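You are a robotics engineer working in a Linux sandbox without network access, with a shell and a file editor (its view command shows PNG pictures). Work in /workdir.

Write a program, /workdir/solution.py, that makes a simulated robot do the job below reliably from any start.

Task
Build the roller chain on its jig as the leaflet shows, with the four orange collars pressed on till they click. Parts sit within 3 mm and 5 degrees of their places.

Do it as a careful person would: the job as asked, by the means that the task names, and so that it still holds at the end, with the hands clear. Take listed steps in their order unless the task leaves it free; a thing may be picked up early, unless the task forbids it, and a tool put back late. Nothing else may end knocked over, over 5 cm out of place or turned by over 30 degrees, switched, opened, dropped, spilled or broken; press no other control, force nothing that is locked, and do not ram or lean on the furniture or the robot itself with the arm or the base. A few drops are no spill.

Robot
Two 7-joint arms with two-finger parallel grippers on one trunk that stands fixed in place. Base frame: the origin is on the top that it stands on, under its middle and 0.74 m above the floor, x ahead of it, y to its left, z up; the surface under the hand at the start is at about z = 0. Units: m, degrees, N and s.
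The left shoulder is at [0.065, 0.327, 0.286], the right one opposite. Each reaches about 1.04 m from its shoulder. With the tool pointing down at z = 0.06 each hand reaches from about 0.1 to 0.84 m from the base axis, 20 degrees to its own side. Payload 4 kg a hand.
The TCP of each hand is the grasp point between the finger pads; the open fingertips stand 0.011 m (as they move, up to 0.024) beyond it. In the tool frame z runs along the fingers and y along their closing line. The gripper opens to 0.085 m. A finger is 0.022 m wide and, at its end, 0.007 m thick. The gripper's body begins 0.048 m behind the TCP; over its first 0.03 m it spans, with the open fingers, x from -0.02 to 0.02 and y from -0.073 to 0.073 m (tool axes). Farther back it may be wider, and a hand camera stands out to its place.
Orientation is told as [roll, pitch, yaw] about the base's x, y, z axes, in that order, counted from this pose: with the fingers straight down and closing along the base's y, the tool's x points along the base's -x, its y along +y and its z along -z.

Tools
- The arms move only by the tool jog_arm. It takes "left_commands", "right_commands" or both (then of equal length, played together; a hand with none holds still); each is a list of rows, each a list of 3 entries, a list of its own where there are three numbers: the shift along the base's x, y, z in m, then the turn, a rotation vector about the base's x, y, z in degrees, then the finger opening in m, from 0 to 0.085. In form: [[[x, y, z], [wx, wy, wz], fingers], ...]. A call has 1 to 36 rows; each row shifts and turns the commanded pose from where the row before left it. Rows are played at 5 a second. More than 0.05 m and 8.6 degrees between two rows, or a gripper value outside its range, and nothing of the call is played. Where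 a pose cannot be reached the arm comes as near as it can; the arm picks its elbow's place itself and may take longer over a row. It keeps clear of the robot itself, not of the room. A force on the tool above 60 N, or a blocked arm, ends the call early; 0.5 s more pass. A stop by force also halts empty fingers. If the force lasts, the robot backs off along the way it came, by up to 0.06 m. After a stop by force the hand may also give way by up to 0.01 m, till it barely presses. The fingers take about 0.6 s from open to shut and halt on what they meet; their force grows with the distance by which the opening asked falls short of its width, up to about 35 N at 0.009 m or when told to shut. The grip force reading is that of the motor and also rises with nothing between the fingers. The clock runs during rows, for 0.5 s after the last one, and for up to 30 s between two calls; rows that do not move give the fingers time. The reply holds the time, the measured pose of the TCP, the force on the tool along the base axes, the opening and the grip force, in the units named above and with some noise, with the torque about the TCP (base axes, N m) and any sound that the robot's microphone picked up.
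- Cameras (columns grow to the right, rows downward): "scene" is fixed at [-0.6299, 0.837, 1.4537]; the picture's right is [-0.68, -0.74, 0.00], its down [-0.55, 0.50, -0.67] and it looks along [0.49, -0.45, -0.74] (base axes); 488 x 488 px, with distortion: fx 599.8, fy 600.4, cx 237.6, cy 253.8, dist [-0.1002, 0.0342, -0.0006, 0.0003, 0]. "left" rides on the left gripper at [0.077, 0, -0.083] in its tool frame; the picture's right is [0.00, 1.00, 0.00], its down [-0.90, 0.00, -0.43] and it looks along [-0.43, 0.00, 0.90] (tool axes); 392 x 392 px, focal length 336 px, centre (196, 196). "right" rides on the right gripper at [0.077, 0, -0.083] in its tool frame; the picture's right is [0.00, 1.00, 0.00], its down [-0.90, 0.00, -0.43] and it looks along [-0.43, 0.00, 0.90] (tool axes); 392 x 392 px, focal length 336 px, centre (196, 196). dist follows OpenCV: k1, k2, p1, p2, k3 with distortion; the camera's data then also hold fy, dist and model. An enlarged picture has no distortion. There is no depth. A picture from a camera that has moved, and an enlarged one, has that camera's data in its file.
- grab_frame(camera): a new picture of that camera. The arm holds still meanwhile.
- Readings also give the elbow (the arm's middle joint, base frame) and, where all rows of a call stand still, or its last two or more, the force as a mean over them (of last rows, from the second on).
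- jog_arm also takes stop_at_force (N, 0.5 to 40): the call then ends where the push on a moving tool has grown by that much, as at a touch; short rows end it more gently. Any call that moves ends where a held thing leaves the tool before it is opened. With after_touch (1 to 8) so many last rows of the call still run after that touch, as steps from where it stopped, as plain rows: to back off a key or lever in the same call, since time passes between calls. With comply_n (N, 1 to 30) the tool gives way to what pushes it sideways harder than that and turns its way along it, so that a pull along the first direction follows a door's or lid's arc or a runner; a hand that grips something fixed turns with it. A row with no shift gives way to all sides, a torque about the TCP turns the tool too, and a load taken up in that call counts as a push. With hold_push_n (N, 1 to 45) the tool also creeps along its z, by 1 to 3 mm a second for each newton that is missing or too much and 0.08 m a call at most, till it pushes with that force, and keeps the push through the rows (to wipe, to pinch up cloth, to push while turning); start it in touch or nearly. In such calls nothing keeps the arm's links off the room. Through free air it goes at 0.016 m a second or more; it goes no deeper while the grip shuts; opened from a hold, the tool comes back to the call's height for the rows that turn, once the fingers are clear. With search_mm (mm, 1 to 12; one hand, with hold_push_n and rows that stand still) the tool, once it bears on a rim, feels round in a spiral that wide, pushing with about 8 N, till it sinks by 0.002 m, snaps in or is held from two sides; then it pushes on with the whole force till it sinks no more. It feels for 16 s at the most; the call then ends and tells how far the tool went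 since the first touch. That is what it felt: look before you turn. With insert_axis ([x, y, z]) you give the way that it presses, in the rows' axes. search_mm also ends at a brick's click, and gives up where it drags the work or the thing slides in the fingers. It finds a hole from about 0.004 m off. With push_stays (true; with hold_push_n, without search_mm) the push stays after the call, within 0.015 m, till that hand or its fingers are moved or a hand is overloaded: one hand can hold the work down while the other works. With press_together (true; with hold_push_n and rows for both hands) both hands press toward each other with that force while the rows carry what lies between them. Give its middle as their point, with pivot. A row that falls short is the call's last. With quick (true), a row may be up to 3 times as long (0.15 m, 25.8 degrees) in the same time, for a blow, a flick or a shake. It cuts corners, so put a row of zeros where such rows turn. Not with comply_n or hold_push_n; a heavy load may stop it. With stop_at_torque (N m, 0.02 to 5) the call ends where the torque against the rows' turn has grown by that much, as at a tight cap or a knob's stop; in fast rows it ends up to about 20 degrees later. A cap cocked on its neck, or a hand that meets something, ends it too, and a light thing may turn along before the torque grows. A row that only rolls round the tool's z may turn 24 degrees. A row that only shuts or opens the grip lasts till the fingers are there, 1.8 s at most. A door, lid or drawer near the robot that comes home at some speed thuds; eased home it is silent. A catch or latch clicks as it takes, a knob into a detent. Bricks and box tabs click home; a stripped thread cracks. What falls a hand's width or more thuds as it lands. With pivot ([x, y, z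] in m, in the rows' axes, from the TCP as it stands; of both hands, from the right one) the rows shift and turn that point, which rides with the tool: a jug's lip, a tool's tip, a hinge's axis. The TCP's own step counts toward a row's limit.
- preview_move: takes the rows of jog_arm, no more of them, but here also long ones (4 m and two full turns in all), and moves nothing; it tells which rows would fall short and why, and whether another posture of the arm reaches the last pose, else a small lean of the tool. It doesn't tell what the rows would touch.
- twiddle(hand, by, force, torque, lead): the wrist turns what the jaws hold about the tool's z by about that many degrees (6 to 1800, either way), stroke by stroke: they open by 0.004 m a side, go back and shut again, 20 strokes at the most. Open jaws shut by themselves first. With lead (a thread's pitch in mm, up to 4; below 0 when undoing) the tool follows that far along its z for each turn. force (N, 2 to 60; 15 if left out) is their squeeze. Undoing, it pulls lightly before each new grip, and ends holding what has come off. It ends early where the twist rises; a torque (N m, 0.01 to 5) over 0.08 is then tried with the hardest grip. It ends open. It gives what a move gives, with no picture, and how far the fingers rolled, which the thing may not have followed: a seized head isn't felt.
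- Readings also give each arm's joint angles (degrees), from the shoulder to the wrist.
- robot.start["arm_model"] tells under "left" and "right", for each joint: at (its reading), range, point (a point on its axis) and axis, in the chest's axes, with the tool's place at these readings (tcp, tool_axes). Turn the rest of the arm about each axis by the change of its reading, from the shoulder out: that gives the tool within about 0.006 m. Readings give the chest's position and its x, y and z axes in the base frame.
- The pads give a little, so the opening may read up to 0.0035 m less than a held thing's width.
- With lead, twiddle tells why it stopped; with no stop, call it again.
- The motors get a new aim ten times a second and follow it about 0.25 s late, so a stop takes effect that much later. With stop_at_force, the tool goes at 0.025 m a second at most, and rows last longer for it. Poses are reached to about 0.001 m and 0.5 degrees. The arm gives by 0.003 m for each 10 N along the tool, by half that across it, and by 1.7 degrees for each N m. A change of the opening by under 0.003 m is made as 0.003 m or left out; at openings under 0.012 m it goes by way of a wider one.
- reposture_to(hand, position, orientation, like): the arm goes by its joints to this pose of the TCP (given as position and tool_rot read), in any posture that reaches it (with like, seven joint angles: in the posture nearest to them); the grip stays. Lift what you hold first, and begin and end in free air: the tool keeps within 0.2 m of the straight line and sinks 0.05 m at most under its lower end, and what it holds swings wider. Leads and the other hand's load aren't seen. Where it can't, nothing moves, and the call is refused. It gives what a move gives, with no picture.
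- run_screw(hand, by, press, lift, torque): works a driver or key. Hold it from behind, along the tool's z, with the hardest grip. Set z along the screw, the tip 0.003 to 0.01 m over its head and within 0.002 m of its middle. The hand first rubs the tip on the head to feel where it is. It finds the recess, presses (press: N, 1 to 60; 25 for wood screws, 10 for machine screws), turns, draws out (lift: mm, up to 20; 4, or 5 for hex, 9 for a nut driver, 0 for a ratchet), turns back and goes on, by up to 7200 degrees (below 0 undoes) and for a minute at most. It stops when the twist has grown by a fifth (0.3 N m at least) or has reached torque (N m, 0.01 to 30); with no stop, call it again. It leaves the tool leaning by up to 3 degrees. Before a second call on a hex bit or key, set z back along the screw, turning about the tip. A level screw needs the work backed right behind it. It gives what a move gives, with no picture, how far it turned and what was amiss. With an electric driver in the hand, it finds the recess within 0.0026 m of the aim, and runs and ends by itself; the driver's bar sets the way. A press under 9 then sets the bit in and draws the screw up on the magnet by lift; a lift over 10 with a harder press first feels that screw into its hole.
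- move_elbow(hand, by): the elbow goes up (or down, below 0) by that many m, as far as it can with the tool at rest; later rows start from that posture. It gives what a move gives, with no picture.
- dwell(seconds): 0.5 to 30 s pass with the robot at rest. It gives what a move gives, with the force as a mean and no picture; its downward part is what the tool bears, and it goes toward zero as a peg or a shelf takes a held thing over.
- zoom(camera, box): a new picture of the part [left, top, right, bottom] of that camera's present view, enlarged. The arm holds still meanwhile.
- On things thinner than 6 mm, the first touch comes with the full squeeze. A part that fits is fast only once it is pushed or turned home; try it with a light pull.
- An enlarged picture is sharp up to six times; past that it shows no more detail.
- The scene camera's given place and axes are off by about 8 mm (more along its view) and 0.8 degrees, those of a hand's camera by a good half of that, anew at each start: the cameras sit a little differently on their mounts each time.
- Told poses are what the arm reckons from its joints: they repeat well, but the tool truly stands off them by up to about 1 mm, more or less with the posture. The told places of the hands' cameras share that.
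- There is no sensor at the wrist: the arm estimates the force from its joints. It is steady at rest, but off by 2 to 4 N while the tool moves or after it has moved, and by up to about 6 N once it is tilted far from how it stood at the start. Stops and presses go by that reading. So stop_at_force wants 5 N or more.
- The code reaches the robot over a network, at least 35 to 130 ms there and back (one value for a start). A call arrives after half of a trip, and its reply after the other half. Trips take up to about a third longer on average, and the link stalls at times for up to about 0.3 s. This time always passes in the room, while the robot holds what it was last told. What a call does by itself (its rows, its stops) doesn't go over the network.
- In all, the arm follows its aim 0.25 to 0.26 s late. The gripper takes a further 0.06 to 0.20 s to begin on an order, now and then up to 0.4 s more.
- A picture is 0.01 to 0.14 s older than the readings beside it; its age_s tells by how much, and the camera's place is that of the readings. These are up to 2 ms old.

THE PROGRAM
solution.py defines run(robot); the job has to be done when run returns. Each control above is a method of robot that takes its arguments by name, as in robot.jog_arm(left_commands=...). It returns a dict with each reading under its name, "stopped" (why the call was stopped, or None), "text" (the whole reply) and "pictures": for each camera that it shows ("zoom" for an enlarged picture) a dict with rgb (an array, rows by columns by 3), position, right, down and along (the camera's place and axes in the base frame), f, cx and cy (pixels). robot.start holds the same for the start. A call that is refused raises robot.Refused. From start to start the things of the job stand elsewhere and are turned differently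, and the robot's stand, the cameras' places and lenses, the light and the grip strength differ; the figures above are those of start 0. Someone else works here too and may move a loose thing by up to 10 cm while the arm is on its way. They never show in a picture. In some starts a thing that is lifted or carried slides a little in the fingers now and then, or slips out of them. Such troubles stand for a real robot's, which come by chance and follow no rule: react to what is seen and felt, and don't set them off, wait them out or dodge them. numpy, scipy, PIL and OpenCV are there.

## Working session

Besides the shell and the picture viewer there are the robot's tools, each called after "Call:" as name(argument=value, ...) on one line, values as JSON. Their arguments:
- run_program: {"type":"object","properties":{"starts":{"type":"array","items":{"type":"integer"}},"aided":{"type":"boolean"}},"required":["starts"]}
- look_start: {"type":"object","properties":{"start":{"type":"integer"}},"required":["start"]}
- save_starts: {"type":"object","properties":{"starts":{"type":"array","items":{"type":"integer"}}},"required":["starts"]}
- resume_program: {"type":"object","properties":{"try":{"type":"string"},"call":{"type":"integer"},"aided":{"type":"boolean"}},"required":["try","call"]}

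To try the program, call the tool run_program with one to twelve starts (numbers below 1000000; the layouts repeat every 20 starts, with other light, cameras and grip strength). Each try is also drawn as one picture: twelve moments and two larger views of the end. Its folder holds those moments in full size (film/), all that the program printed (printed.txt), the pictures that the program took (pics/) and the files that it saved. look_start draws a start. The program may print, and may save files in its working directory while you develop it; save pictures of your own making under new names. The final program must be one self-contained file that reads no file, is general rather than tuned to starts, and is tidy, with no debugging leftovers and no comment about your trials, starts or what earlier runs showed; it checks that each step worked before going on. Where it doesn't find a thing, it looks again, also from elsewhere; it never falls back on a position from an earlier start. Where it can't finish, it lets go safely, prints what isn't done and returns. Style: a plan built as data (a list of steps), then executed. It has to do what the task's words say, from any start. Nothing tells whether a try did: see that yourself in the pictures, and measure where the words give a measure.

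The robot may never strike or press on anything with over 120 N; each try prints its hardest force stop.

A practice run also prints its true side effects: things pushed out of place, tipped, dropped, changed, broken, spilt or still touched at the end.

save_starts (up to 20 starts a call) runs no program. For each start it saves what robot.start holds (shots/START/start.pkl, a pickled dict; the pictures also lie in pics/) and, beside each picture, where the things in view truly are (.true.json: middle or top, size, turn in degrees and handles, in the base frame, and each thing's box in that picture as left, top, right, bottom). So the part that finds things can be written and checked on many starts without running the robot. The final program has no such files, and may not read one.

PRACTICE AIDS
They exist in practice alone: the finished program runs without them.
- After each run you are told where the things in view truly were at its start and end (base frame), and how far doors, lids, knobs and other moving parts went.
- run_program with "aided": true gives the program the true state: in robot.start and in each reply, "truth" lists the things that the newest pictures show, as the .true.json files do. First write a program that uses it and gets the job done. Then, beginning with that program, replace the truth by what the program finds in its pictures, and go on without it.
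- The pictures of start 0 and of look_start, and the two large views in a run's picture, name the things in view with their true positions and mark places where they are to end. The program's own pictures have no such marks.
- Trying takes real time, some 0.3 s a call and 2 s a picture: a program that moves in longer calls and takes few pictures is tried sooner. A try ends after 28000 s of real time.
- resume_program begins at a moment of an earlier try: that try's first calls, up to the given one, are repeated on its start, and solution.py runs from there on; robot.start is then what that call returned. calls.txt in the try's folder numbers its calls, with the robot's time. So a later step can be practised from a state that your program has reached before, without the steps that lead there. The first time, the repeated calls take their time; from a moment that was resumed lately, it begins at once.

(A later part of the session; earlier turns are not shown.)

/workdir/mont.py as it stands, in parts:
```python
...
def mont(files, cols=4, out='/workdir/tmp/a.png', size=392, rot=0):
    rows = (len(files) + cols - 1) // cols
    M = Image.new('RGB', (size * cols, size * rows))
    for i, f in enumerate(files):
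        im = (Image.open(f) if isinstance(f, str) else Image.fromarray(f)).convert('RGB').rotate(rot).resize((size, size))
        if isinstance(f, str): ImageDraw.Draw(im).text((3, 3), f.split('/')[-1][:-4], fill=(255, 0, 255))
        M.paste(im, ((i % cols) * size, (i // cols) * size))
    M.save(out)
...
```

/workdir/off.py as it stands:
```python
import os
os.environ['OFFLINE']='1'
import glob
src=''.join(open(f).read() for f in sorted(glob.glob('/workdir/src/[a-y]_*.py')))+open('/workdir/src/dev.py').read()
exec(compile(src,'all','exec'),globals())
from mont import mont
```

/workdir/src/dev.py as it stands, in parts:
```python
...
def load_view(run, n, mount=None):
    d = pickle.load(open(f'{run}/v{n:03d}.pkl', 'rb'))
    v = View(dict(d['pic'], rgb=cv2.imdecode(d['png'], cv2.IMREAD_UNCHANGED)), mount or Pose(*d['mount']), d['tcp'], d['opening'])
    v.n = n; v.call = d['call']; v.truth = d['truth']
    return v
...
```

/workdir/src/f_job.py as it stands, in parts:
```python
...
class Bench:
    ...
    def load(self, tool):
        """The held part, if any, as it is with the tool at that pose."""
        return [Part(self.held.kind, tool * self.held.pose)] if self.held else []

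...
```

```bash
cd /workdir && cat src/h_work.py src/dev.py body_drop.py
```

```text
# ---------------------------------------------------------------- fetching and seating

Grasp = namedtuple('Grasp', 'cost side part aim')

TRIES = 4
LEANS = sorted(range(-45, 46, 3), key=abs)
ON_TABLE = spread((10, 10, 10), (0.1, 0.1, 10))
ON_JIG = spread((2, 2, 0.3), (0.3, 0.3, 2))
JUST_PUT = spread((2, 2, 3), (3, 3, 3))


def grip_aim(part, yaw, lean):
    """Where the tool is when it grips a loose part, with the fingertips clear of what the part rests on."""
    kind, foot = part.kind, height_range(part)[0]
    aim = Aim(part.pose(kind.grip_height * UP), yaw, lean)
    aim = aim.shifted((kind.grip_depth - fingertip(kind.width)) * aim.pose.R[:, 2])
    on_spacer = kind is PLATE and foot > 0.015
    floor = foot + (-8 if on_spacer else 1 if kind is PLATE else 2) * MM
    return aim.raised(max(0, floor - height_range(fingers(aim.pose, kind.width))[0]))


def lean_cost(aim):
    return max(aim.lean, -1.3 * aim.lean) / 2 + 2 * abs(aim.roll)


class Job(Bench):
    """Carries out the steps of the plan."""

    def __init__(self, robot):
        super().__init__(robot)
        self.tried = []

    def seat(self, step):
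        """The pose of the step's part when it is home, from where its supports were last seen."""
        tops = [self.built[name].pose(self.built[name].kind.height * UP) for name in step.supports]
        yaw = heading(tops[1] - tops[0]) if len(tops) == 2 else self.jig.yaw
        return Pose((*np.mean(tops, axis=0)[:2], step.height * MM), turn('z', yaw))

    def entry(self, step):
        """How far above its seat the step's part first meets its supports."""
        return max(height_range(self.built[name])[1] for name in step.supports) - step.height * MM

    def easiest(self, side, aims, opening, others, rise):
        """Of the aims, the one that costs least to come down to from so much higher, with its cost."""
        costs = [lean_cost(aim) + strain(side, aim) + strain(side, aim.raised(rise)) / 2
                 + 0.01 * abs(wrap(aim.yaw - self.arms[side].aim.yaw)) for aim in aims]
        best = math.inf, None
        for cost, aim in sorted(zip(costs, aims), key=lambda item: item[0]):
            if cost >= best[0]:
                break
            near = [other for other in others if apart(other.pose.t, aim.position) < 0.2]
            hands = [hand(aim.raised(z).pose, opening) for z in (0, rise / 2)]
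            room = min(min(clearance(body, near), clearance(body, self.stand) - 0.006) for body in hands)
            if room > 0.3 * MM:
                best = min(best, (cost + max(0, 6 - room / MM), aim), key=lambda item: item[0])
        return best

    def seating(self, side, step, held):
        """The best tool pose at which a part that is held in that way is home, with its cost."""
        spins = range(0, 360, 15) if step.kind.round else (0, 180)
        aims = [Aim.of(self.seat(step) * Pose(R=turn('z', spin)) * held.inverse()) for spin in spins]
        aims = [aim.raised(max(0, JIG_TOP + MM - height_range(fingers(aim.pose, step.kind.width))[0])) for aim in aims]
        return self.easiest(side, aims, step.kind.width + 0.012, self.built.values(), self.entry(step) + 0.02)

    def has_failed(self, side, aim):
        """Whether much the same grip was tried in vain in this step."""
        return any(grasp.side == side and apart(grasp.aim.position, aim.position) < 0.006
                   and abs(wrap(grasp.aim.yaw - aim.yaw)) < 20 and abs(grasp.aim.lean - aim.lean) < 5
                   for grasp in self.tried)

    def choose(self, step):
        """The part, arm and grip that suit both the place where the part lies and its seat."""
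        best = Grasp(math.inf, None, None, None)
        for lean, side, part in itertools.product(LEANS, self.arms, self.loose):
            cost = (side != self.arm.side) * 3 + 8 * max(0, -OUTWARD[side] * part.pose.t[1])
            if part.kind is not step.kind or cost + abs(lean) >= best.cost:
                continue
            yaws = range(0, 360, 15) if part.kind.round else (part.pose.yaw, part.pose.yaw + 180)
            others = [other for other in self.loose + self.fixed if other is not part]
            aims = [aim for aim in (grip_aim(part, yaw, lean) for yaw in yaws) if not self.has_failed(side, aim)]
            picking, aim = self.easiest(side, aims, part.kind.opening, others, 0.06)
            if cost + picking < best.cost:
                cost += picking + self.seating(side, step, aim.pose.inverse() * part.pose)[0]
                best = min(best, Grasp(cost, side, part, aim), key=lambda grasp: grasp.cost)
        if best.part is None:
            raise Trouble(f'no {step.kind.name} is known that an arm can take')
        return best

    def pinpoint(self, part):
        """Measures a loose part from close by."""
        view = self.arm.look_at([part], 0.008)
        poses = [part.pose.shifted((z - part.pose.t[2]) * UP) for z in part.kind.rests]
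        fit = locate([view], part.shape, poses, 0.008, ON_TABLE)
        rest = min(part.kind.rests, key=lambda z: abs(z - fit.pose.t[2]))
        log('   pinpoint', mm(fit.pose.t), round(fit.pose.yaw, 1), round(fit.score, 2), truth_of(Part(part.kind, fit.pose)))  #dev
        if abs(rest - fit.pose.t[2]) < 4 * MM:
            fit = fit._replace(pose=set_down(view, Part(part.kind, fit.pose), rest).pose)
        if fit.score < 0.45 or not has_colour(view, Part(part.kind, fit.pose)):
            raise Trouble(f'the {part.kind.name} is not where it was')
        return Part(part.kind, fit.pose)

    def lacking(self, kind):
        """How many more parts of a kind the plan needs than are known."""
        needed = sum(step.kind is kind and step.name not in self.built for step in PLAN)
        return needed - sum(part.kind is kind for part in self.loose)

    def search(self, kind):
        """Looks for missing parts: first from over the hand's place, then over the whole bench."""
        here = [(self.arm.side, *self.arm.aim.position[:2])]
        for stop in here + sorted(itertools.chain(*SURVEYS), key=lambda stop: apart(stop[1:], here[0][1:])):
            if self.lacking(kind) <= 0:
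                return
            log('  search', kind.name, stop)  #dev
            self.note_parts([view for _, view in self.survey([stop])], [kind])
            if stop is not here[0]: break  #dev

    def fetch(self, step):
        """Picks up a part for the step."""
        self.search(step.kind)
        kind, grasp = step.kind, self.choose(step)
        log('  grasp', round(grasp.cost, 1), grasp.side, grasp.aim)  #dev
        self.use(grasp.side)
        self.tried.append(grasp)
        arm, part = self.arm, grasp.part
        arm.grip = kind.opening

        def aim_at(part):
            yaw = grasp.aim.yaw + (0 if kind.round else wrap(part.pose.yaw - grasp.aim.yaw, 180))
            return grip_aim(part, yaw, grasp.aim.lean)

        self.travel(self.above(grasp.aim, self.ceiling))
        self.loose.remove(part)
        part = self.pinpoint(part)
        arm.go(self.above(aim_at(part), height_range(part)[1] + 0.018), step=0.015)
        part = self.pinpoint(part)
        aim = aim_at(part)
        if arm.follow(arm.path([aim.at_height(arm.aim.position[2] - 0.006), aim], 0.004), stop_at_force=10)['stopped']:
            raise Trouble(f'the fingers met something beside the {kind.name}')
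        if arm.miss(aim) > 3 * MM:
            raise Trouble(f'the {arm.side} arm does not reach the {kind.name}')
        tool = arm.measured.pose
        arm.set_grip(0)
        log('   gripped', mm(arm.read('opening')), arm.read('grasp_force'), arm.read('contact_force'), 'miss', mm(tool.t - aim.position))  #dev
        self.held = Part(kind, tool.inverse() * part.pose)
        self.check_grip()
        arm.go(aim.raised(0.004), aim.raised(0.028), step=0.006)

    def holds(self):
        return self.held is not None and -4.5 * MM < self.arm.read('opening') - self.held.kind.width < 2 * MM

    def check_grip(self):
        if not self.holds():
            raise Trouble(f'the fingers do not hold the {self.held.kind.name}')

    def measure_held(self):
        """Measures how the held part sits in the fingers."""
        self.check_grip()
        kind = self.held.kind
        for margin in (0.01, 0.035):
            view = self.arm.look_at(self.load(self.arm.measured.pose), margin)
            fit = locate_held(view, *self.load(view.tool))
            point = Pose(self.held.pose(kind.grip_height * UP))  #dev
            new = view.tool.inverse() * fit.pose  #dev
            log('   held', round(fit.score, 2), fit.count, 'moved', mm(new(kind.grip_height * UP) - point.t), Rotation.from_matrix(new.R @ self.held.pose.R.T).as_rotvec(degrees=True).round(1), truth_of(Part(kind, fit.pose)))  #dev
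            if fit.score > 0.5:
                self.held = Part(kind, view.tool.inverse() * fit.pose)
                return
        raise Trouble(f'the {kind.name} does not show in the fingers')

    def measure_supports(self, step):
        """Measures what the step's part goes onto."""
        view = self.arm.look_at([self.built[name] for name in step.supports], 0.005)
        for name in step.supports:
            part = self.built[name]
            others = [other for other in self.built.values() if other is not part] + self.load(view.tool)
            fit = locate([view], part.shape, [part.pose], 0.003, ON_JIG, others)
            log('   support', name, round(fit.score, 2), fit.count, mm(self.jig.inverse()(fit.pose(part.kind.height * UP))), round(fit.pose.tilt, 1))  #dev
            if fit.score > 0.4:
                self.built[name] = Part(part.kind, fit.pose)
            elif name not in FIXTURES:
                raise Trouble(f'{name} does not show in its place')

    def insert(self, step):
        """Brings the held part home."""
        arm, entry = self.arm, self.entry(step)
        cost, aim = self.seating(arm.side, step, self.held.pose)
        if aim is None:
            raise Trouble(f'the {arm.side} arm cannot bring the {step.kind.name} home as it is held')
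        log('  seating', round(cost, 1), aim)  #dev
        spin = (self.seat(step).inverse() * aim.pose * self.held.pose).yaw

        def home():
            return Aim.of(self.seat(step) * Pose(R=turn('z', spin)) * self.held.pose.inverse())

        self.travel(self.vantage(aim, [self.built[name] for name in step.supports]))
        self.measure_held()
        self.measure_supports(step)
        arm.go(self.above(home(), self.ceiling), home().raised(entry + 0.009), step=0.012)
        self.measure_held()
        aim = home()
        arm.go(aim.raised(entry + 0.004), step=0.003)
        least = max(0.3 * MM, JIG_TOP + MM - height_range(fingers(aim.pose, step.kind.width))[0])
        heights = [*np.arange(entry + 0.003, entry - 0.004, -0.001), *np.arange(entry - 0.005, 0.004, -0.003)]
        heights = [z for z in heights if z > least + 0.002] + [least + 0.002, least + 0.001, least]
        if step.push:
            heights = np.arange(entry + 0.003, -0.016, -0.001)
        log('   start', mm(arm.measured.position - aim.position), arm.read('contact_force'))  #dev
        reply = arm.follow([aim.raised(z) for z in heights], stop_at_force=step.push or 9)
        left = arm.measured.position[2] - aim.position[2]
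        log('   end', mm(arm.measured.position - aim.position), arm.read('contact_force'), arm.read('moment'), mm(arm.read('opening')))  #dev
        if step.push and not reply['stopped']:
            arm.follow(arm.path([aim.raised(left)], 0.005))
        if 'snap' not in reply['text'] if step.push else left > min(6 * MM, entry - 3 * MM):
            raise Trouble(f'the {step.kind.name} did not go home')

    def let_go(self):
        arm, kind = self.arm, self.held.kind
        arm.set_grip(kind.width + 0.012)
        self.held = None
        arm.go(arm.aim.raised(0.02), step=0.006, within=0.004)

    def inspect(self, step):
        """Makes sure that the step's part is in its seat."""
        seat = self.seat(step)
        part = Part(step.kind, seat)
        self.travel(self.vantage(self.arm.aim, [part]))
        view = self.arm.look_at([part], 0.006)
        fit = locate([view], part.shape, [seat.shifted(z * MM * UP) for z in (0, 3, 6)], 0.004, JUST_PUT, self.built.values())
        off = fit.pose(part.shape.middle) - part.middle
        log('   inspect', round(fit.score, 2), fit.count, mm(off), round(fit.pose.tilt, 1), round(wrap(fit.pose.yaw - seat.yaw), 1), truth_of(part))  #dev
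        if fit.score < 0.4 or np.linalg.norm(off) > 2.5 * MM or fit.pose.tilt > 4:
            raise Trouble(f'{step.name} is not in its seat')
        self.built[step.name] = part

    def back_off(self):
        """Takes the hand straight up after a trouble; fingers that hold nothing are opened first."""
        arm = self.arm
        arm.follow([], rest=2)
        if self.held and not self.holds():
            arm.set_grip(max(self.held.kind.opening, arm.read('opening') + 0.006))
            self.held = None
        arm.follow(arm.path([self.above(arm.aim, self.ceiling)], 0.006))

    def carry_out(self, step):
        """Does a step, with a new try after each trouble."""
        log('STEP', step.name, round(time.process_time()))  #dev
        self.tried = []
        for _ in range(TRIES):
            try:
                if not self.held:
                    self.fetch(step)
                self.insert(step)
                self.let_go()
                return self.inspect(step)
            except Trouble as trouble:
                print(f'{step.name}: {trouble}')
                log('  RETRY', trouble)  #dev
                self.back_off()
        raise Trouble(f'{step.name} could not be put in place')


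# ================= development hooks =================
import pickle, os, sys, time
np.set_printoptions(precision=4, suppress=True, linewidth=200)
_LOG = open('log.txt', 'w') if os.environ.get('OFFLINE') is None else sys.stdout
_N = {'call': 0, 'view': 0, 'clock': 0, 'truth': None}
def log(*a):
    print(f"[c{_N['call']:<4d} v{_N['view']:<3d} {_N['clock']:6.1f}]", *a, file=_LOG); _LOG.flush()
def mm(v): return np.round(np.array(v) * 1000, 1).tolist()
Aim.__repr__ = lambda a: f'<{mm(a.position)} y{wrap(a.yaw):.1f} l{a.lean:.1f} r{a.roll:.1f}>'
NAME = {PIN: 'chain pin', PLATE: 'outer plate', LINK: 'inner link', COLLAR: 'snap collar', PEG: 'carrier peg'}
def truth_of(part):
    ts = [t for t in _N['truth'] or [] if t['name'] == NAME.get(part.kind)]
    if not ts: return ''
    t = min(ts, key=lambda t: np.linalg.norm(part.middle - t['centre']))
    return f"err{mm(part.middle - t['centre'])} tilt {t['tilt']}"
class Spy:
    def __init__(s, robot): s.r = robot; s.start = robot.start; s.Refused = robot.Refused; _N['truth'] = robot.start.get('truth')
    def __getattr__(s, name):
        def call(**kw):
            _N['call'] += 1; _N['kw'] = kw
            r = getattr(s.r, name)(**kw)
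            _N['clock'] = r.get('clock', _N['clock'])
            if r.get('truth'): _N['truth'] = r['truth']
            extra = [l for l in r['text'].split('\n') if l and not l.startswith(('left_', 'right_', 'left joints', 'right joints', 'chest', 'clock', 'every row', 'pictures'))]
            if name not in ('zoom', 'grab_frame') and (extra or r['stopped']): log('   >', name, str(r['stopped'])[:120], '|', ' / '.join(l for l in extra if not l.startswith('stopped in'))[:400], mm(r['left_position' if 'left_commands' in kw else 'right_position']))
            return r
        return call
_view_init = View.__init__
def _spy_view(self, picture, mount, tcp, opening):
    _view_init(self, picture, mount, tcp, opening)
    self.raw = np.asarray(picture['rgb']); self.n = _N['view']; _N['view'] += 1
    if os.environ.get('OFFLINE') is None:
        ok, png = cv2.imencode('.png', self.raw)
        pickle.dump(dict(pic={k: v for k, v in picture.items() if k != 'rgb'}, png=png, mount=(mount.t, mount.R), tcp=tcp, opening=opening, call=_N['call'], truth=_N['truth']), open(f'v{self.n:03d}.pkl', 'wb'))
View.__init__ = _spy_view
def load_view(run, n, mount=None):
    d = pickle.load(open(f'{run}/v{n:03d}.pkl', 'rb'))
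    v = View(dict(d['pic'], rgb=cv2.imdecode(d['png'], cv2.IMREAD_UNCHANGED)), mount or Pose(*d['mount']), d['tcp'], d['opening'])
    v.n = n; v.call = d['call']; v.truth = d['truth']
    return v
def overlay(view, bodies=(), others=(), k=2):
    im = cv2.resize(view.raw.astype(np.uint8), None, fx=k, fy=k, interpolation=cv2.INTER_CUBIC)
    for b in bodies:
        for u, v in view.outline(b, [o for o in list(bodies) + list(others) if o is not b])[1]:
            cv2.circle(im, (int(((u + .5) * k - .5) * 16), int(((v + .5) * k - .5) * 16)), 14, (255, 0, 255), -1, cv2.LINE_AA, 4)
    cv2.putText(im, str(view.n), (4, 22), 0, 0.8, (255, 0, 0), 2)
    return im
KINDS = {k.name: k for k in (*PARTS, POST, SPIKE)}
def _enc(o):
    if isinstance(o, Pose): return ('Pose', o.t, o.R)
    if isinstance(o, Part): return ('Part', o.kind.name, _enc(o.pose))
    if isinstance(o, Body): return ('Body', 'STAND_FACE' if o.shape is STAND_FACE else 'STAND_BACK', _enc(o.pose))
    if isinstance(o, Aim): return ('Aim', tuple(o))
    if isinstance(o, list): return ['list'] + [_enc(x) for x in o]
    if isinstance(o, dict): return {k: _enc(x) for k, x in o.items()}
    return ('raw', o)
def _dec(o):
    if isinstance(o, dict): return {k: _dec(x) for k, x in o.items()}
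    if o[0] == 'list': return [_dec(x) for x in o[1:]]
    if o[0] == 'Pose': return Pose(o[1], o[2])
    if o[0] == 'Part': return Part(KINDS[o[1]], _dec(o[2]))
    if o[0] == 'Body': return Body(globals()[o[1]], _dec(o[2]))
    if o[0] == 'Aim': return Aim(*o[1])
    return o[1]
def save_state(job, index):
    d = dict(job={k: _enc(getattr(job, k)) for k in ('jig', 'stand', 'loose', 'built', 'held')}, side=job.arm.side, index=index,
             arms={s: {k: _enc(getattr(a, k)) for k in ('grip', 'mount', 'aim')} for s, a in job.arms.items()}, readings={k: v for k, v in job.arm.readings.items() if k not in ('pictures', 'truth')})
    pickle.dump(d, open(f'state_{_N["call"]}.pkl', 'wb'))
def load_state(job, path):
    d = pickle.load(open(path, 'rb'))
    for k, v in d['job'].items(): setattr(job, k, _dec(v))
    for s, a in d['arms'].items():
        for k, v in a.items(): setattr(job.arms[s], k, _dec(v))
    job.arm = job.arms[d['side']]
    return d['index']
def offline_job(path):
    class R: start = pickle.load(open(path, 'rb'))['readings']; Refused = Exception
    job = Job(R); return job, load_state(job, path)
def run(robot):
    robot = Spy(robot)
    job = Job(robot)
    rng = np.random.default_rng(int(abs(robot.start['left_joint angles'][0] * 10 + robot.start['right_joint angles'][1] * 1000)))
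    job.prepare()
    save_state(job, 0)
    job.lacking = lambda kind: 0
    for index in (0, 15, 11, 6, 4, 1, 16, 12, 7, 2, 13):
        step = PLAN[index]
        job.seating = lambda side, step, held: (0, None)
        job.tried = []
        try:
            log('STEP', step.name)
            job.fetch(step)
            arm = job.arm
            kind = step.kind
            share = rng.uniform(0.1, 1.0)
            goal = arm.aim.position * (1 - share) + share * job.jig((rng.uniform(-0.1, 0.1), 0, 0.05))
            aims = [job.above(Aim(goal, arm.aim.yaw + dy, lean), job.ceiling) for dy in (0, 45, -45, 90, -90, 180) for lean in ((30, -30, 40) if kind in (PIN, PEG, COLLAR) else (0, 10, -10))]
            aim = min(aims, key=lambda a: strain(arm.side, a))
            if kind is LINK: aim = job.above(aim._replace(roll=50), job.ceiling)
            if kind is LINK and strain(arm.side, aim) > 20: aim = job.above(aim._replace(roll=-50), job.ceiling)
            job.travel(aim)
            arm.set_grip(0.06); job.held = None
            job.travel(job.above(arm.aim._replace(lean=0, roll=0), 0.12)) if strain(arm.side, arm.aim._replace(lean=0, roll=0)) < 20 else None
            arm.grip = WIDE_OPEN
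            over = job.overhead(*aim.position[:2], 0.3)
            if clearance(hand(over.pose, WIDE_OPEN), job.stand) < 0.02: over = job.overhead(*aim.position[:2], HIGH + 0.115)
            job.travel(over)
            views = arm.quarters()
            ts = [t for v in views for t in (_N['truth'] or []) if t['name'] == NAME[kind]]
            log('DROP', kind.name, mm(aim.position), 'views', views[0].n, sorted(ts, key=lambda t: apart(t['centre'], aim.position))[:1])
            if ts:
                t = min(ts, key=lambda t: apart(t['centre'], aim.position))
                arm.grip = kind.opening
                for lean in (45, 0):
                    aims = [Aim(np.array(t['centre']), yaw, lean) for yaw in range(0, 360, 30)]
                    aims = [job.above(a.shifted(-0.008 * a.pose.R[:, 2]), job.ceiling) for a in aims]
                    aim = min(aims, key=lambda a: strain(arm.side, a) + 100 * (clearance(hand(a.pose, 0.06), job.stand) < 0.02))
                    if strain(arm.side, aim) < 20:
                        job.travel(aim)
                        v = arm.look_at([Body(Shape([block(-10, 10, 25 if kind is not COLLAR else 10)]), Pose(t['centre']))], 0.012)
                        log('CLOSE', v.n)
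        except Trouble as t:
            log('TROUBLE', t)
            job.held = None
            job.arm.set_grip(0.06)
            job.back_off()
            try:
                job.arm.go(job.arm.aim.at_height(HIGH)); job.arm.reposture(PARKS[job.arm.side])
            except Exception as e: log('X', e)
```

```bash
cd /workdir && cat t13.py t15.py t16.py t6.py t8.py; ls runs; nproc; free -g
```

```text
from off import *
import re,sys,time
# overhead detection of dropped parts
KN={'pin':PIN,'peg':PEG,'collar':COLLAR,'inner link':LINK,'outer plate':PLATE}
for s in map(int,sys.argv[1].split(',')):
    run=f'runs/019_start{s}'
    job,_=offline_job(glob.glob(run+'/state_*.pkl')[0])
    for l in open(run+'/log.txt'):
        m=re.search(r'DROP ([a-z ]+) \[.*views (\d+)',l)
        if not m: continue
        kind=KN[m[1]]
        if len(sys.argv)>2 and m[1] not in sys.argv[2]: continue
        views=[load_view(run,int(m[2])+k) for k in range(4)]
        truth={tuple(t['centre']):t for v in views+[load_view(run,int(m[2])+4)] for t in v.truth or [] if t['name']==NAME[kind]} if os.path.exists(f'{run}/v{int(m[2])+4:03d}.pkl') else {}
        t0=time.time(); found=[]
        for v in views:
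            for tilt in {0,*kind.tilts}:
                for floor in (4*MM,16*MM):
                    found+=scan(v,stances(kind,tilt,floor),job.stand,GLIMPSED,0.42)
        found.sort(key=lambda i:-i[0]); out=[]; 
        for sc,p in found:
            if not any(np.linalg.norm(p.middle-q.middle)<0.012 for _,q in out): out.append((sc,p))
        print(s,m[2],kind.name,f'{time.time()-t0:.0f}s','truth tilts',[(t['tilt'],any(v.clear(np.array([t['centre']]),(),10)[0] for v in views)) for t in truth.values()])
        for sc,p in out[:5]:
            t=min(truth.values(),key=lambda t:np.linalg.norm(p.middle-t['centre'])) if truth else None
            print('    ',round(sc,2),mm(p.middle),round(p.pose.tilt), f"TRUE tilt {t['tilt']} err {mm(p.middle-t['centre'])}" if t and np.linalg.norm(p.middle-t['centre'])<0.02 else '')
from off import *
import re,sys,time
KN={'pin':PIN,'peg':PEG,'collar':COLLAR,'inner link':LINK,'outer plate':PLATE}
rng=np.random.default_rng(0)
ims=[]
for s in map(int,sys.argv[1].split(',')):
    run=f'runs/019_start{s}'
    job,_=offline_job(glob.glob(run+'/state_*.pkl')[0])
    for l in open(run+'/log.txt'):
        m=re.search(r"DROP ([a-z ]+) \[.*'centre': (\[[^]]*\]).*'tilt': (\d+)",l)
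        if m: kind=KN[m[1]]; c=np.array(eval(m[2])); tilt=int(m[3])
        m=re.search(r'CLOSE (\d+)',l)
        if not m: continue
        v=load_view(run,int(m[1]))
        g=Part(kind,Pose(c-kind.shape.middle+rng.uniform(-1,1,3)*(0.006,0.006,0.004)))
        t0=time.time()
        sc,p=identify(v,g,(0,0.009,0.018),list(job.built.values()))
        print(s,m[1],kind.name,f'{time.time()-t0:.0f}s',round(sc,2),'err',mm(p.middle-c),'tilt',round(p.pose.tilt),tilt,'low',mm(height_range(p)[0]))
        ims.append(overlay(v,[p],k=1))
mont(ims,7,f'tmp/{sys.argv[2]}.png',260)
from off import *
v=load_view('runs/019_start25',95); c=np.array([0.247, 0.542, 0.013])
for tilt in (94,107):
  for floor in (0,0.009):
    models=stances(PIN,tilt,floor)
    place=v.at_height(v.project(c)[0],models[0].middle[2])*(1,1,0)
    peaks=sweep(v,PIN.shape,[m.pose.shifted(place) for m in models],0.025)
    print(tilt,floor)
    for k,(m,p) in enumerate(peaks[:40]):
        f=refine([v],PIN.shape,p,FALLEN); q=Part(PIN,f.pose)
        if k<4 or np.linalg.norm(q.middle-c)<0.008: print('  ',k,round(m,2),round(f.score,2),mm(q.middle-c),round(q.pose.tilt),round(heading(q.pose.R[:,2])),shows(v,q.marks))
models=stances(PIN,107,0); place=v.at_height(v.project(c)[0],models[0].middle[2])*(1,1,0)
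q=Part(PIN,refine([v],PIN.shape,sweep(v,PIN.shape,[m.pose.shifted(place) for m in models],0.025)[0][1],FALLEN).pose)
for col,sp in q.marks: print(v.colours(sp).round().T.tolist(), col(*v.colours(sp)))
exec(open('off.py').read())
class B(Bench):
    def __init__(s): s.stand=[]; s.loose=[]; s.built={}
for run in sys.argv[1:]:
    import re
    mounts={m[1]:Pose(np.array(eval(m[2]))*MM,Rotation.from_rotvec([float(x) for x in m[3].split()],degrees=True).as_matrix()) for m in re.finditer(r'mount (\w+) (\[.*?\]) \[(.*?)\]',open(run+'/log.txt').read())}
    views=[load_view(run,k,mounts['right' if k<8 else 'left']) for k in range(16)]
    _N['truth']=[t for v in views for t in v.truth or []]
    b=B(); b.stand=find_stand(views); t0=time.time(); b.note_parts(views); print(run,time.time()-t0,len(b.loose))
exec(open('off.py').read())
import re
rng=np.random.default_rng(0)
for run in sys.argv[1:]:
  kind=None
  for line in open(run+'/log.txt'):
    if 'STEP' in line: kind=next(k for w,k in (('pin',PIN),('plate',PLATE),('link',LINK),('collar',COLLAR),('peg',PEG)) if w in line)
    m=re.search(r' v(\d+) .* held ',line)
    if not m: continue
    v=load_view(run,int(m[1])-1)
    ts=[t for t in v.truth if t['name']==NAME[kind] and math.dist(t['centre'],v.tool.t)<0.04]
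    if not ts: continue
    t=min(ts,key=lambda t:math.dist(t['centre'],v.tool.t))
    pose=Pose(np.array(t['centre'])-kind.height/2*UP,turn('z',t['yaw']))
    t0=time.time()
    ref=locate_held(v,Part(kind,pose),0.008,range(-8,9,2),range(-3,13,3)); dt=time.time()-t0
    out=[]
    for k in range(5):
        point=Pose(ref.pose(kind.grip_height*UP),v.tool.R)
        p=point*Pose(np.array([rng.normal()*1.5,rng.normal()*0.3,-rng.uniform(-1,9)])*MM,turn('y',rng.normal()*3))*point.inverse()*ref.pose
        f=locate_held(v,Part(kind,p),0.008,range(-8,9,2),range(-3,13,3))
        out.append(f'{f.score:.2f}/{1000*math.dist(f.pose.t,ref.pose.t):.1f}/{Pose(R=f.pose.R.T@ref.pose.R).tilt:.1f}')
    print(v.n,kind.name[:8],round(ref.score,2),ref.count,mm(v.tool.R.T@(Part(kind,ref.pose).middle-t['centre'])),round(ref.pose.tilt,1),t['tilt'],f'{dt:.1f}s',*out)
013_start0
013_start19
013_start3
014_start11
015_start11
016_start11
017_start11
017_start20
018_start21
018_start23
018_start26
018_start28
018_start30
018_start33
018_start35
018_start39
019_start22
019_start24
019_start25
019_start27
2
               total        used        free      shared  buff/cache   available
Mem:               3           0           3           0           0           3
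Swap:              0           0           0
```

```bash
cd /workdir && grep -n "opening\|^PIN\|^PLATE\|^LINK\|^COLLAR\|^PEG\|grip=" src_bak_1/c_parts.py; grep -n -A14 "def standing_poses" src_bak_1/*.py; grep -n -A28 "^def scan" src_bak_1/d_vision.py; for f in runs/01[678]_*/log.txt; do echo $f; grep -B6 -A3 "RETRY" $f | cut -c1-170 | grep -i "STEP\|RETRY\|gripped" | head -6; done; cat mont.py; ls shots | head -30
```

```text
59:        self.opening = self.width + (22 if self.round else 16) * MM
62:PIN = Kind('pin', Shape(
66:PLATE = Kind('outer plate', Shape(
70:LINK = Kind('inner link', Shape(
76:COLLAR = Kind('collar', Shape(
80:PEG = Kind('peg', Shape(
src_bak_1/d_vision.py:188:def standing_poses(kind, place):
src_bak_1/d_vision.py-189-    """The ways in which a part may stand at a place."""
src_bak_1/d_vision.py-190-    yaws = [0] if kind.round else range(0, 180, 6)
src_bak_1/d_vision.py-191-    heights = (kind.rests[0], 4 * MM) if kind is PLATE else kind.rests[:1]
src_bak_1/d_vision.py-192-    return [Pose((place[0], place[1], z), turn('z', yaw)) for z in heights for yaw in yaws]
src_bak_1/d_vision.py-193-
src_bak_1/d_vision.py-194-
src_bak_1/d_vision.py-195-def set_down(view, part, height):
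src_bak_1/d_vision.py-196-    """The part as it fits the view best with its lowest point at a known height."""
src_bak_1/d_vision.py-197-    rise = height - height_range(part)[0]
src_bak_1/d_vision.py-198-    middle = view.at_height(view.project(part.middle)[0], part.middle[2] + rise)
src_bak_1/d_vision.py-199-    return Part(part.kind, refine([view], part.shape, part.pose.shifted(middle - part.middle), STANDING).pose)
src_bak_1/d_vision.py-200-
src_bak_1/d_vision.py-201-
src_bak_1/d_vision.py-202-def on_tray(view, part):
210:def scan(view, kind, others=(), poses=standing_poses, least=0.58):
211-    """All parts of a kind that a picture shows, as fits, best first."""
212-    tile = PIXELS // 4
213-    wanted = kind.colour(*view.rgb.transpose(2, 0, 1))
214-    peaks = []
215-    for u, v in itertools.product(range(0, PIXELS, tile), repeat=2):
216-        rows, columns = np.nonzero(wanted[v:v + tile, u:u + tile])
217-        pixels = np.c_[columns + u, rows + v][::1 + len(rows) // 200]
218-        places = view.at_height(pixels, kind.rests[0] + kind.spots[0, 2])
219-        places = places[view.clear(places, others)]
220-        if len(places) >= 8:
221-            low, high = places.min(0), places.max(0)
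222-            peaks += sweep(view, kind.shape, poses(kind, (low + high) / 2), (high - low).max() / 2 + 0.012, least=0.3)
223-    fits, tried = [], []
224-    for _, pose in sorted(peaks, key=lambda item: -item[0]):
225-        part = Part(kind, pose)
226-        if sum(apart(part.middle, place) < 0.016 for place in tried) < 3 and has_colour(view, part, others):
227-            tried.append(part.middle)
228-            fit = refine([view], kind.shape, pose, SPOTTED, others)
229-            if fit.score > least and fit.count > 0.3 * len(kind.shape.points):
230-                fits.append(fit)
231-                tried += [part.middle] * 2
232-    return sorted(fits, key=lambda fit: -fit.score)
233-
234-
235-def locate(views, shape, poses, reach, sigma, others=(), axes=np.eye(3)):
236-    """The best fit that begins near one of the poses, of which the first is the likeliest."""
237-    def merit(fit):
238-        shift, twist = difference(poses[0], fit.pose)
runs/016_start11/log.txt
runs/017_start11/log.txt
runs/017_start20/log.txt
runs/018_start21/log.txt
[c65   v33   150.1]   RETRY the left arm does not reach its place
[c70   v33   156.5]   RETRY the left arm does not reach its place
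[c75   v33   162.7]   RETRY the left arm does not reach its place
[c80   v33   168.8]   RETRY the left arm does not reach its place
runs/018_start23/log.txt
[c216  v84   430.8]    gripped 27.4 42.8 [-0.1, -1.2, -0.8] miss [0.1, 0.3, 0.0]
[c218  v84   434.1]   RETRY the right arm was stopped: stopped in row 4 (right hand): the held thing left the tool; the commanded pose is now the measured one
runs/018_start26/log.txt
[c292  v113  584.8] STEP collar 2 81
[c302  v121  592.2]   RETRY no collar is known that an arm can take
[c314  v129  599.4]   RETRY no collar is known that an arm can take
[c326  v137  606.6]   RETRY no collar is known that an arm can take
[c338  v145  613.7]   RETRY no collar is known that an arm can take
runs/018_start28/log.txt
[c104  v47   218.8]    gripped 11.9 34.9 [-0.7, 0.2, 0.6] miss [0.1, 0.5, -0.1]
[c106  v47   223.9]   RETRY the left arm was stopped: stopped in row 12 (left hand): the held thing left the tool; the commanded pose is now the measured one
[c308  v119  602.8] STEP collar 2 90
[c318  v127  609.4]   RETRY no collar is known that an arm can take
[c348  v141  646.6] STEP collar 3 93
[c358  v149  653.7]   RETRY no collar is known that an arm can take
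runs/018_start30/log.txt
[c306  v113  642.0] STEP collar 3 87
[c312  v115  655.6]    gripped 20.0 26.4 [0.2, -0.6, 1.2] miss [0.5, 0.2, -0.1]
[c313  v115  657.3]   RETRY the left arm was stopped: stopped in row 7 (left hand): the held thing left the tool; the commanded pose is now the measured one
[c353  v130  732.6]   RETRY the collar did not go home
[c362  v133  750.9]   RETRY the collar did not go home
[c371  v136  765.3]   RETRY the collar did not go home
runs/018_start33/log.txt
[c194  v76   400.8] STEP inner link 2-3 73
[c198  v78   405.4]   RETRY the inner link is not where it was
runs/018_start35/log.txt
runs/018_start39/log.txt
import sys
from PIL import Image, ImageDraw
def mont(files, cols=4, out='/workdir/tmp/a.png', size=392, rot=0):
    rows = (len(files) + cols - 1) // cols
    M = Image.new('RGB', (size * cols, size * rows))
    for i, f in enumerate(files):
        im = (Image.open(f) if isinstance(f, str) else Image.fromarray(f)).convert('RGB').rotate(rot).resize((size, size))
        if isinstance(f, str): ImageDraw.Draw(im).text((3, 3), f.split('/')[-1][:-4], fill=(255, 0, 255))
        M.paste(im, ((i % cols) * size, (i // cols) * size))
    M.save(out)
if __name__ == '__main__':
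    mont(sys.argv[4:], int(sys.argv[1]), size=int(sys.argv[2]), rot=int(sys.argv[3]))
0
1
10
11
12
13
14
15
16
17
18
19
2
3
4
5
6
7
8
9
```

```bash
cd /workdir && cat > t17.py <<'E'
from off import *
ims=[load_view('runs/018_start23',k).raw for k in range(16)]
mont(ims,4,'tmp/a.png',330)
E
python3 t17.py
```

```text
(no output)
```

View /workdir/tmp/a.png

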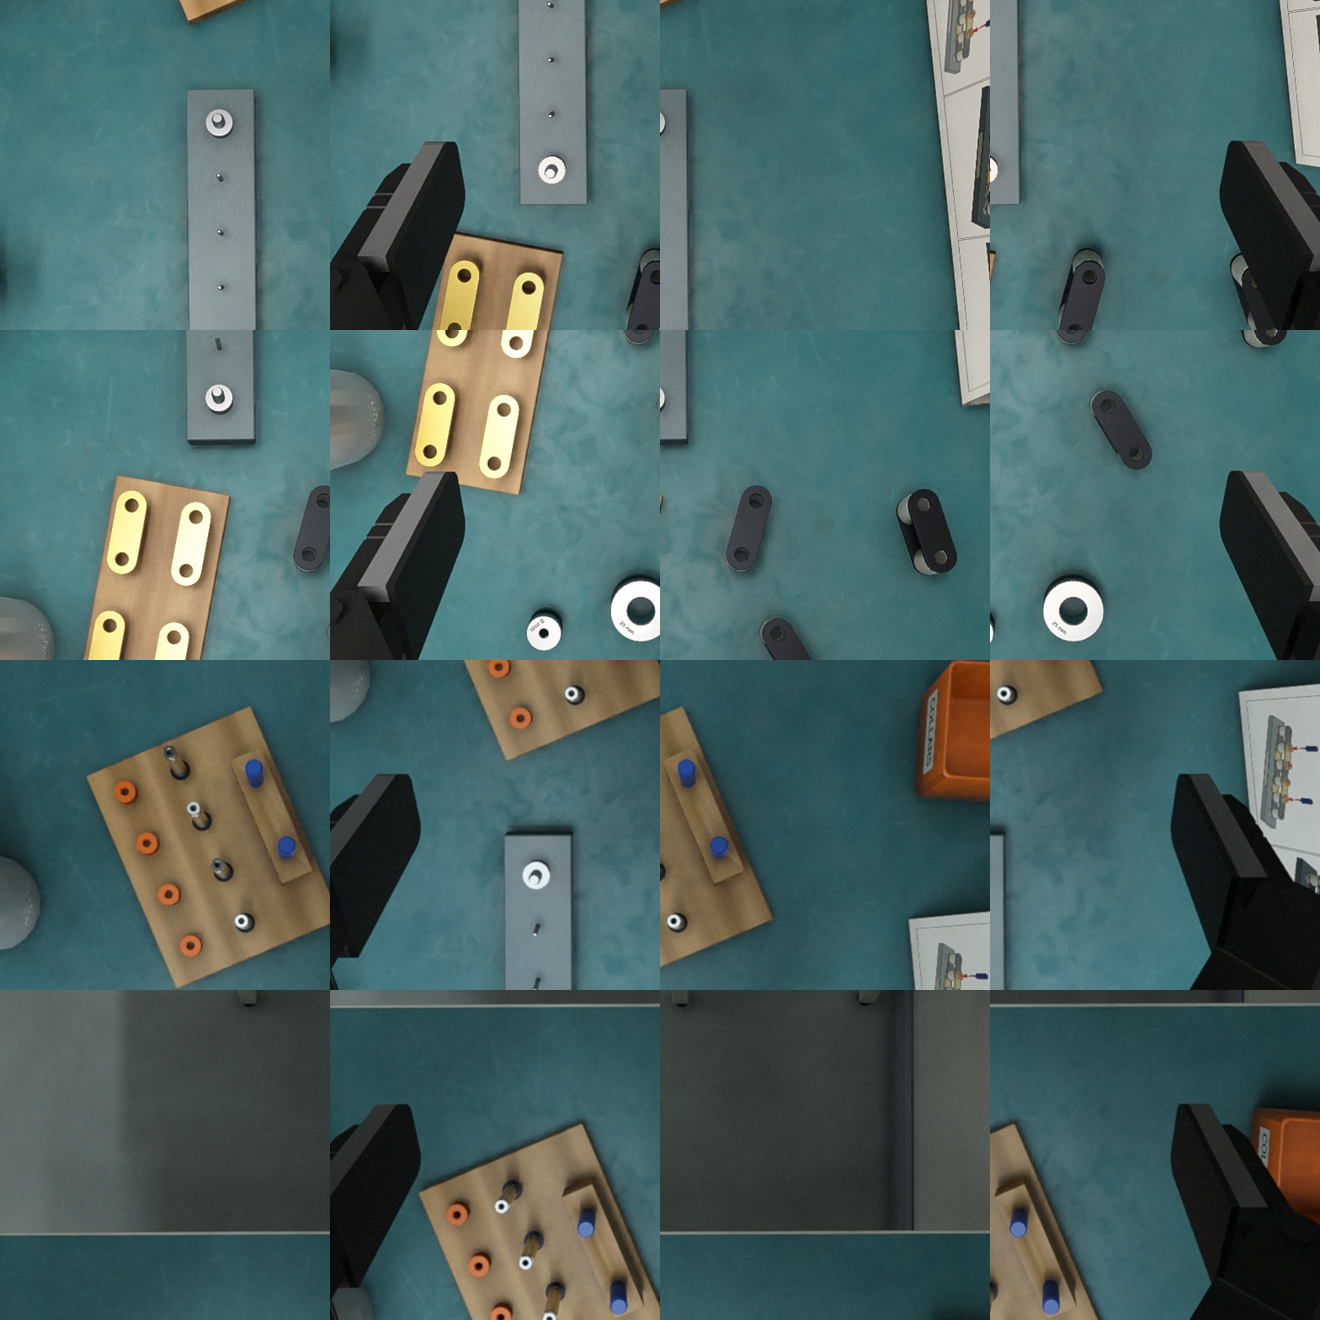

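```bash
cd /workdir && python3 - <<'E'
import json,glob
f=glob.glob('shots/3/pics/*scene*.true.json')[0]
d=json.load(open(f))
for t in (d if isinstance(d,list) else d.get('things',d)): print({k:v for k,v in t.items() if k!='box'})
E
```

```text
{'name': 'chain jig', 'centre': [0.27, 0.02, 0.019], 'size': [0.32, 0.064, 0.039], 'yaw': -90.0, 'tilt': 0, 'foot_top_z': [0.0, 0.039]}
{'name': 'chain pin', 'centre': [0.245, 0.454, 0.034], 'size': [0.019, 0.019, 0.048], 'yaw': -67.0, 'tilt': 0, 'foot_top_z': [0.01, 0.058]}
{'name': 'chain pin', 'centre': [0.265, 0.406, 0.034], 'size': [0.019, 0.019, 0.048], 'yaw': 3.0, 'tilt': 0, 'foot_top_z': [0.01, 0.058]}
{'name': 'chain pin', 'centre': [0.285, 0.358, 0.034], 'size': [0.019, 0.019, 0.048], 'yaw': 73.0, 'tilt': 0, 'foot_top_z': [0.01, 0.058]}
{'name': 'chain pin', 'centre': [0.305, 0.31, 0.034], 'size': [0.019, 0.019, 0.048], 'yaw': 143.0, 'tilt': 0, 'foot_top_z': [0.01, 0.058]}
{'name': 'carrier peg', 'centre': [0.317, 0.437, 0.04], 'size': [0.015, 0.015, 0.053], 'yaw': 113.0, 'tilt': 0, 'foot_top_z': [0.013, 0.066]}
{'name': 'carrier peg', 'centre': [0.344, 0.373, 0.04], 'size': [0.015, 0.015, 0.053], 'yaw': 113.0, 'tilt': 0, 'foot_top_z': [0.013, 0.066]}
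{'name': 'outer plate', 'centre': [0.184, -0.226, 0.022], 'size': [0.078, 0.028, 0.004], 'yaw': -101.0, 'tilt': 0, 'foot_top_z': [0.02, 0.024]}
{'name': 'outer plate', 'centre': [0.163, -0.336, 0.022], 'size': [0.078, 0.028, 0.004], 'yaw': -101.0, 'tilt': 0, 'foot_top_z': [0.02, 0.024]}
{'name': 'outer plate', 'centre': [0.243, -0.237, 0.022], 'size': [0.078, 0.028, 0.004], 'yaw': -101.0, 'tilt': 0, 'foot_top_z': [0.02, 0.024]}
{'name': 'outer plate', 'centre': [0.222, -0.347, 0.022], 'size': [0.078, 0.028, 0.004], 'yaw': -101.0, 'tilt': 0, 'foot_top_z': [0.02, 0.024]}
{'name': 'inner link', 'centre': [0.357, -0.225, 0.015], 'size': [0.078, 0.028, 0.031], 'yaw': -106.0, 'tilt': 0, 'foot_top_z': [0.0, 0.031]}
{'name': 'inner link', 'centre': [0.522, -0.229, 0.015], 'size': [0.078, 0.028, 0.031], 'yaw': -73.0, 'tilt': 0, 'foot_top_z': [0.0, 0.031]}
{'name': 'inner link', 'centre': [0.395, -0.342, 0.015], 'size': [0.078, 0.028, 0.031], 'yaw': -60.0, 'tilt': 0, 'foot_top_z': [0.0, 0.031]}
{'name': 'snap collar', 'centre': [0.194, 0.432, 0.015], 'size': [0.02, 0.02, 0.009], 'yaw': 113.0, 'tilt': 0, 'foot_top_z': [0.01, 0.019]}
{'name': 'snap collar', 'centre': [0.214, 0.385, 0.015], 'size': [0.02, 0.02, 0.009], 'yaw': 113.0, 'tilt': 0, 'foot_top_z': [0.01, 0.019]}
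```

```bash
cd /workdir && python3 - <<'E'
import json,glob,collections
D=collections.defaultdict(list)
for s in range(20):
  seen=set()
  for f in glob.glob(f'shots/{s}/pics/*.true.json'):
    d=json.load(open(f))
    for t in (d if isinstance(d,list) else d.get('things',d)):
        k=(t['name'],tuple(t['centre']))
        if k not in seen: seen.add(k); D[t['name']].append((s,t['centre'],t['size'],t.get('foot_top_z')))
for k,v in D.items(): print(k,len(v),v[0][2],v[0][3], [ (s,c[:2]) for s,c,_,_ in v[:20]] if k not in ('chain pin','carrier peg','outer plate','inner link','snap collar') else '')
E
```

```text
chain jig 20 [0.32, 0.064, 0.039] [0.0, 0.039] [(0, [0.27, 0.12]), (1, [0.27, 0.32]), (2, [0.27, 0.22]), (3, [0.27, 0.02]), (4, [0.27, 0.02]), (5, [0.27, 0.32]), (6, [0.27, 0.32]), (7, [0.27, 0.02]), (8, [0.27, 0.32]), (9, [0.27, 0.02]), (10, [0.27, 0.12]), (11, [0.27, 0.02]), (12, [0.27, 0.02]), (13, [0.27, 0.02]), (14, [0.27, 0.02]), (15, [0.22, 0.07]), (16, [0.27, 0.32]), (17, [0.27, 0.02]), (18, [0.27, 0.32]), (19, [0.27, 0.32])]
chain pin 79 [0.019, 0.019, 0.048] [0.01, 0.058] 
carrier peg 40 [0.015, 0.015, 0.053] [0.013, 0.066] 
outer plate 75 [0.078, 0.028, 0.004] [0.02, 0.024] 
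inner link 60 [0.078, 0.028, 0.031] [0.0, 0.031] 
snap collar 46 [0.02, 0.02, 0.009] [0.01, 0.019] 
```

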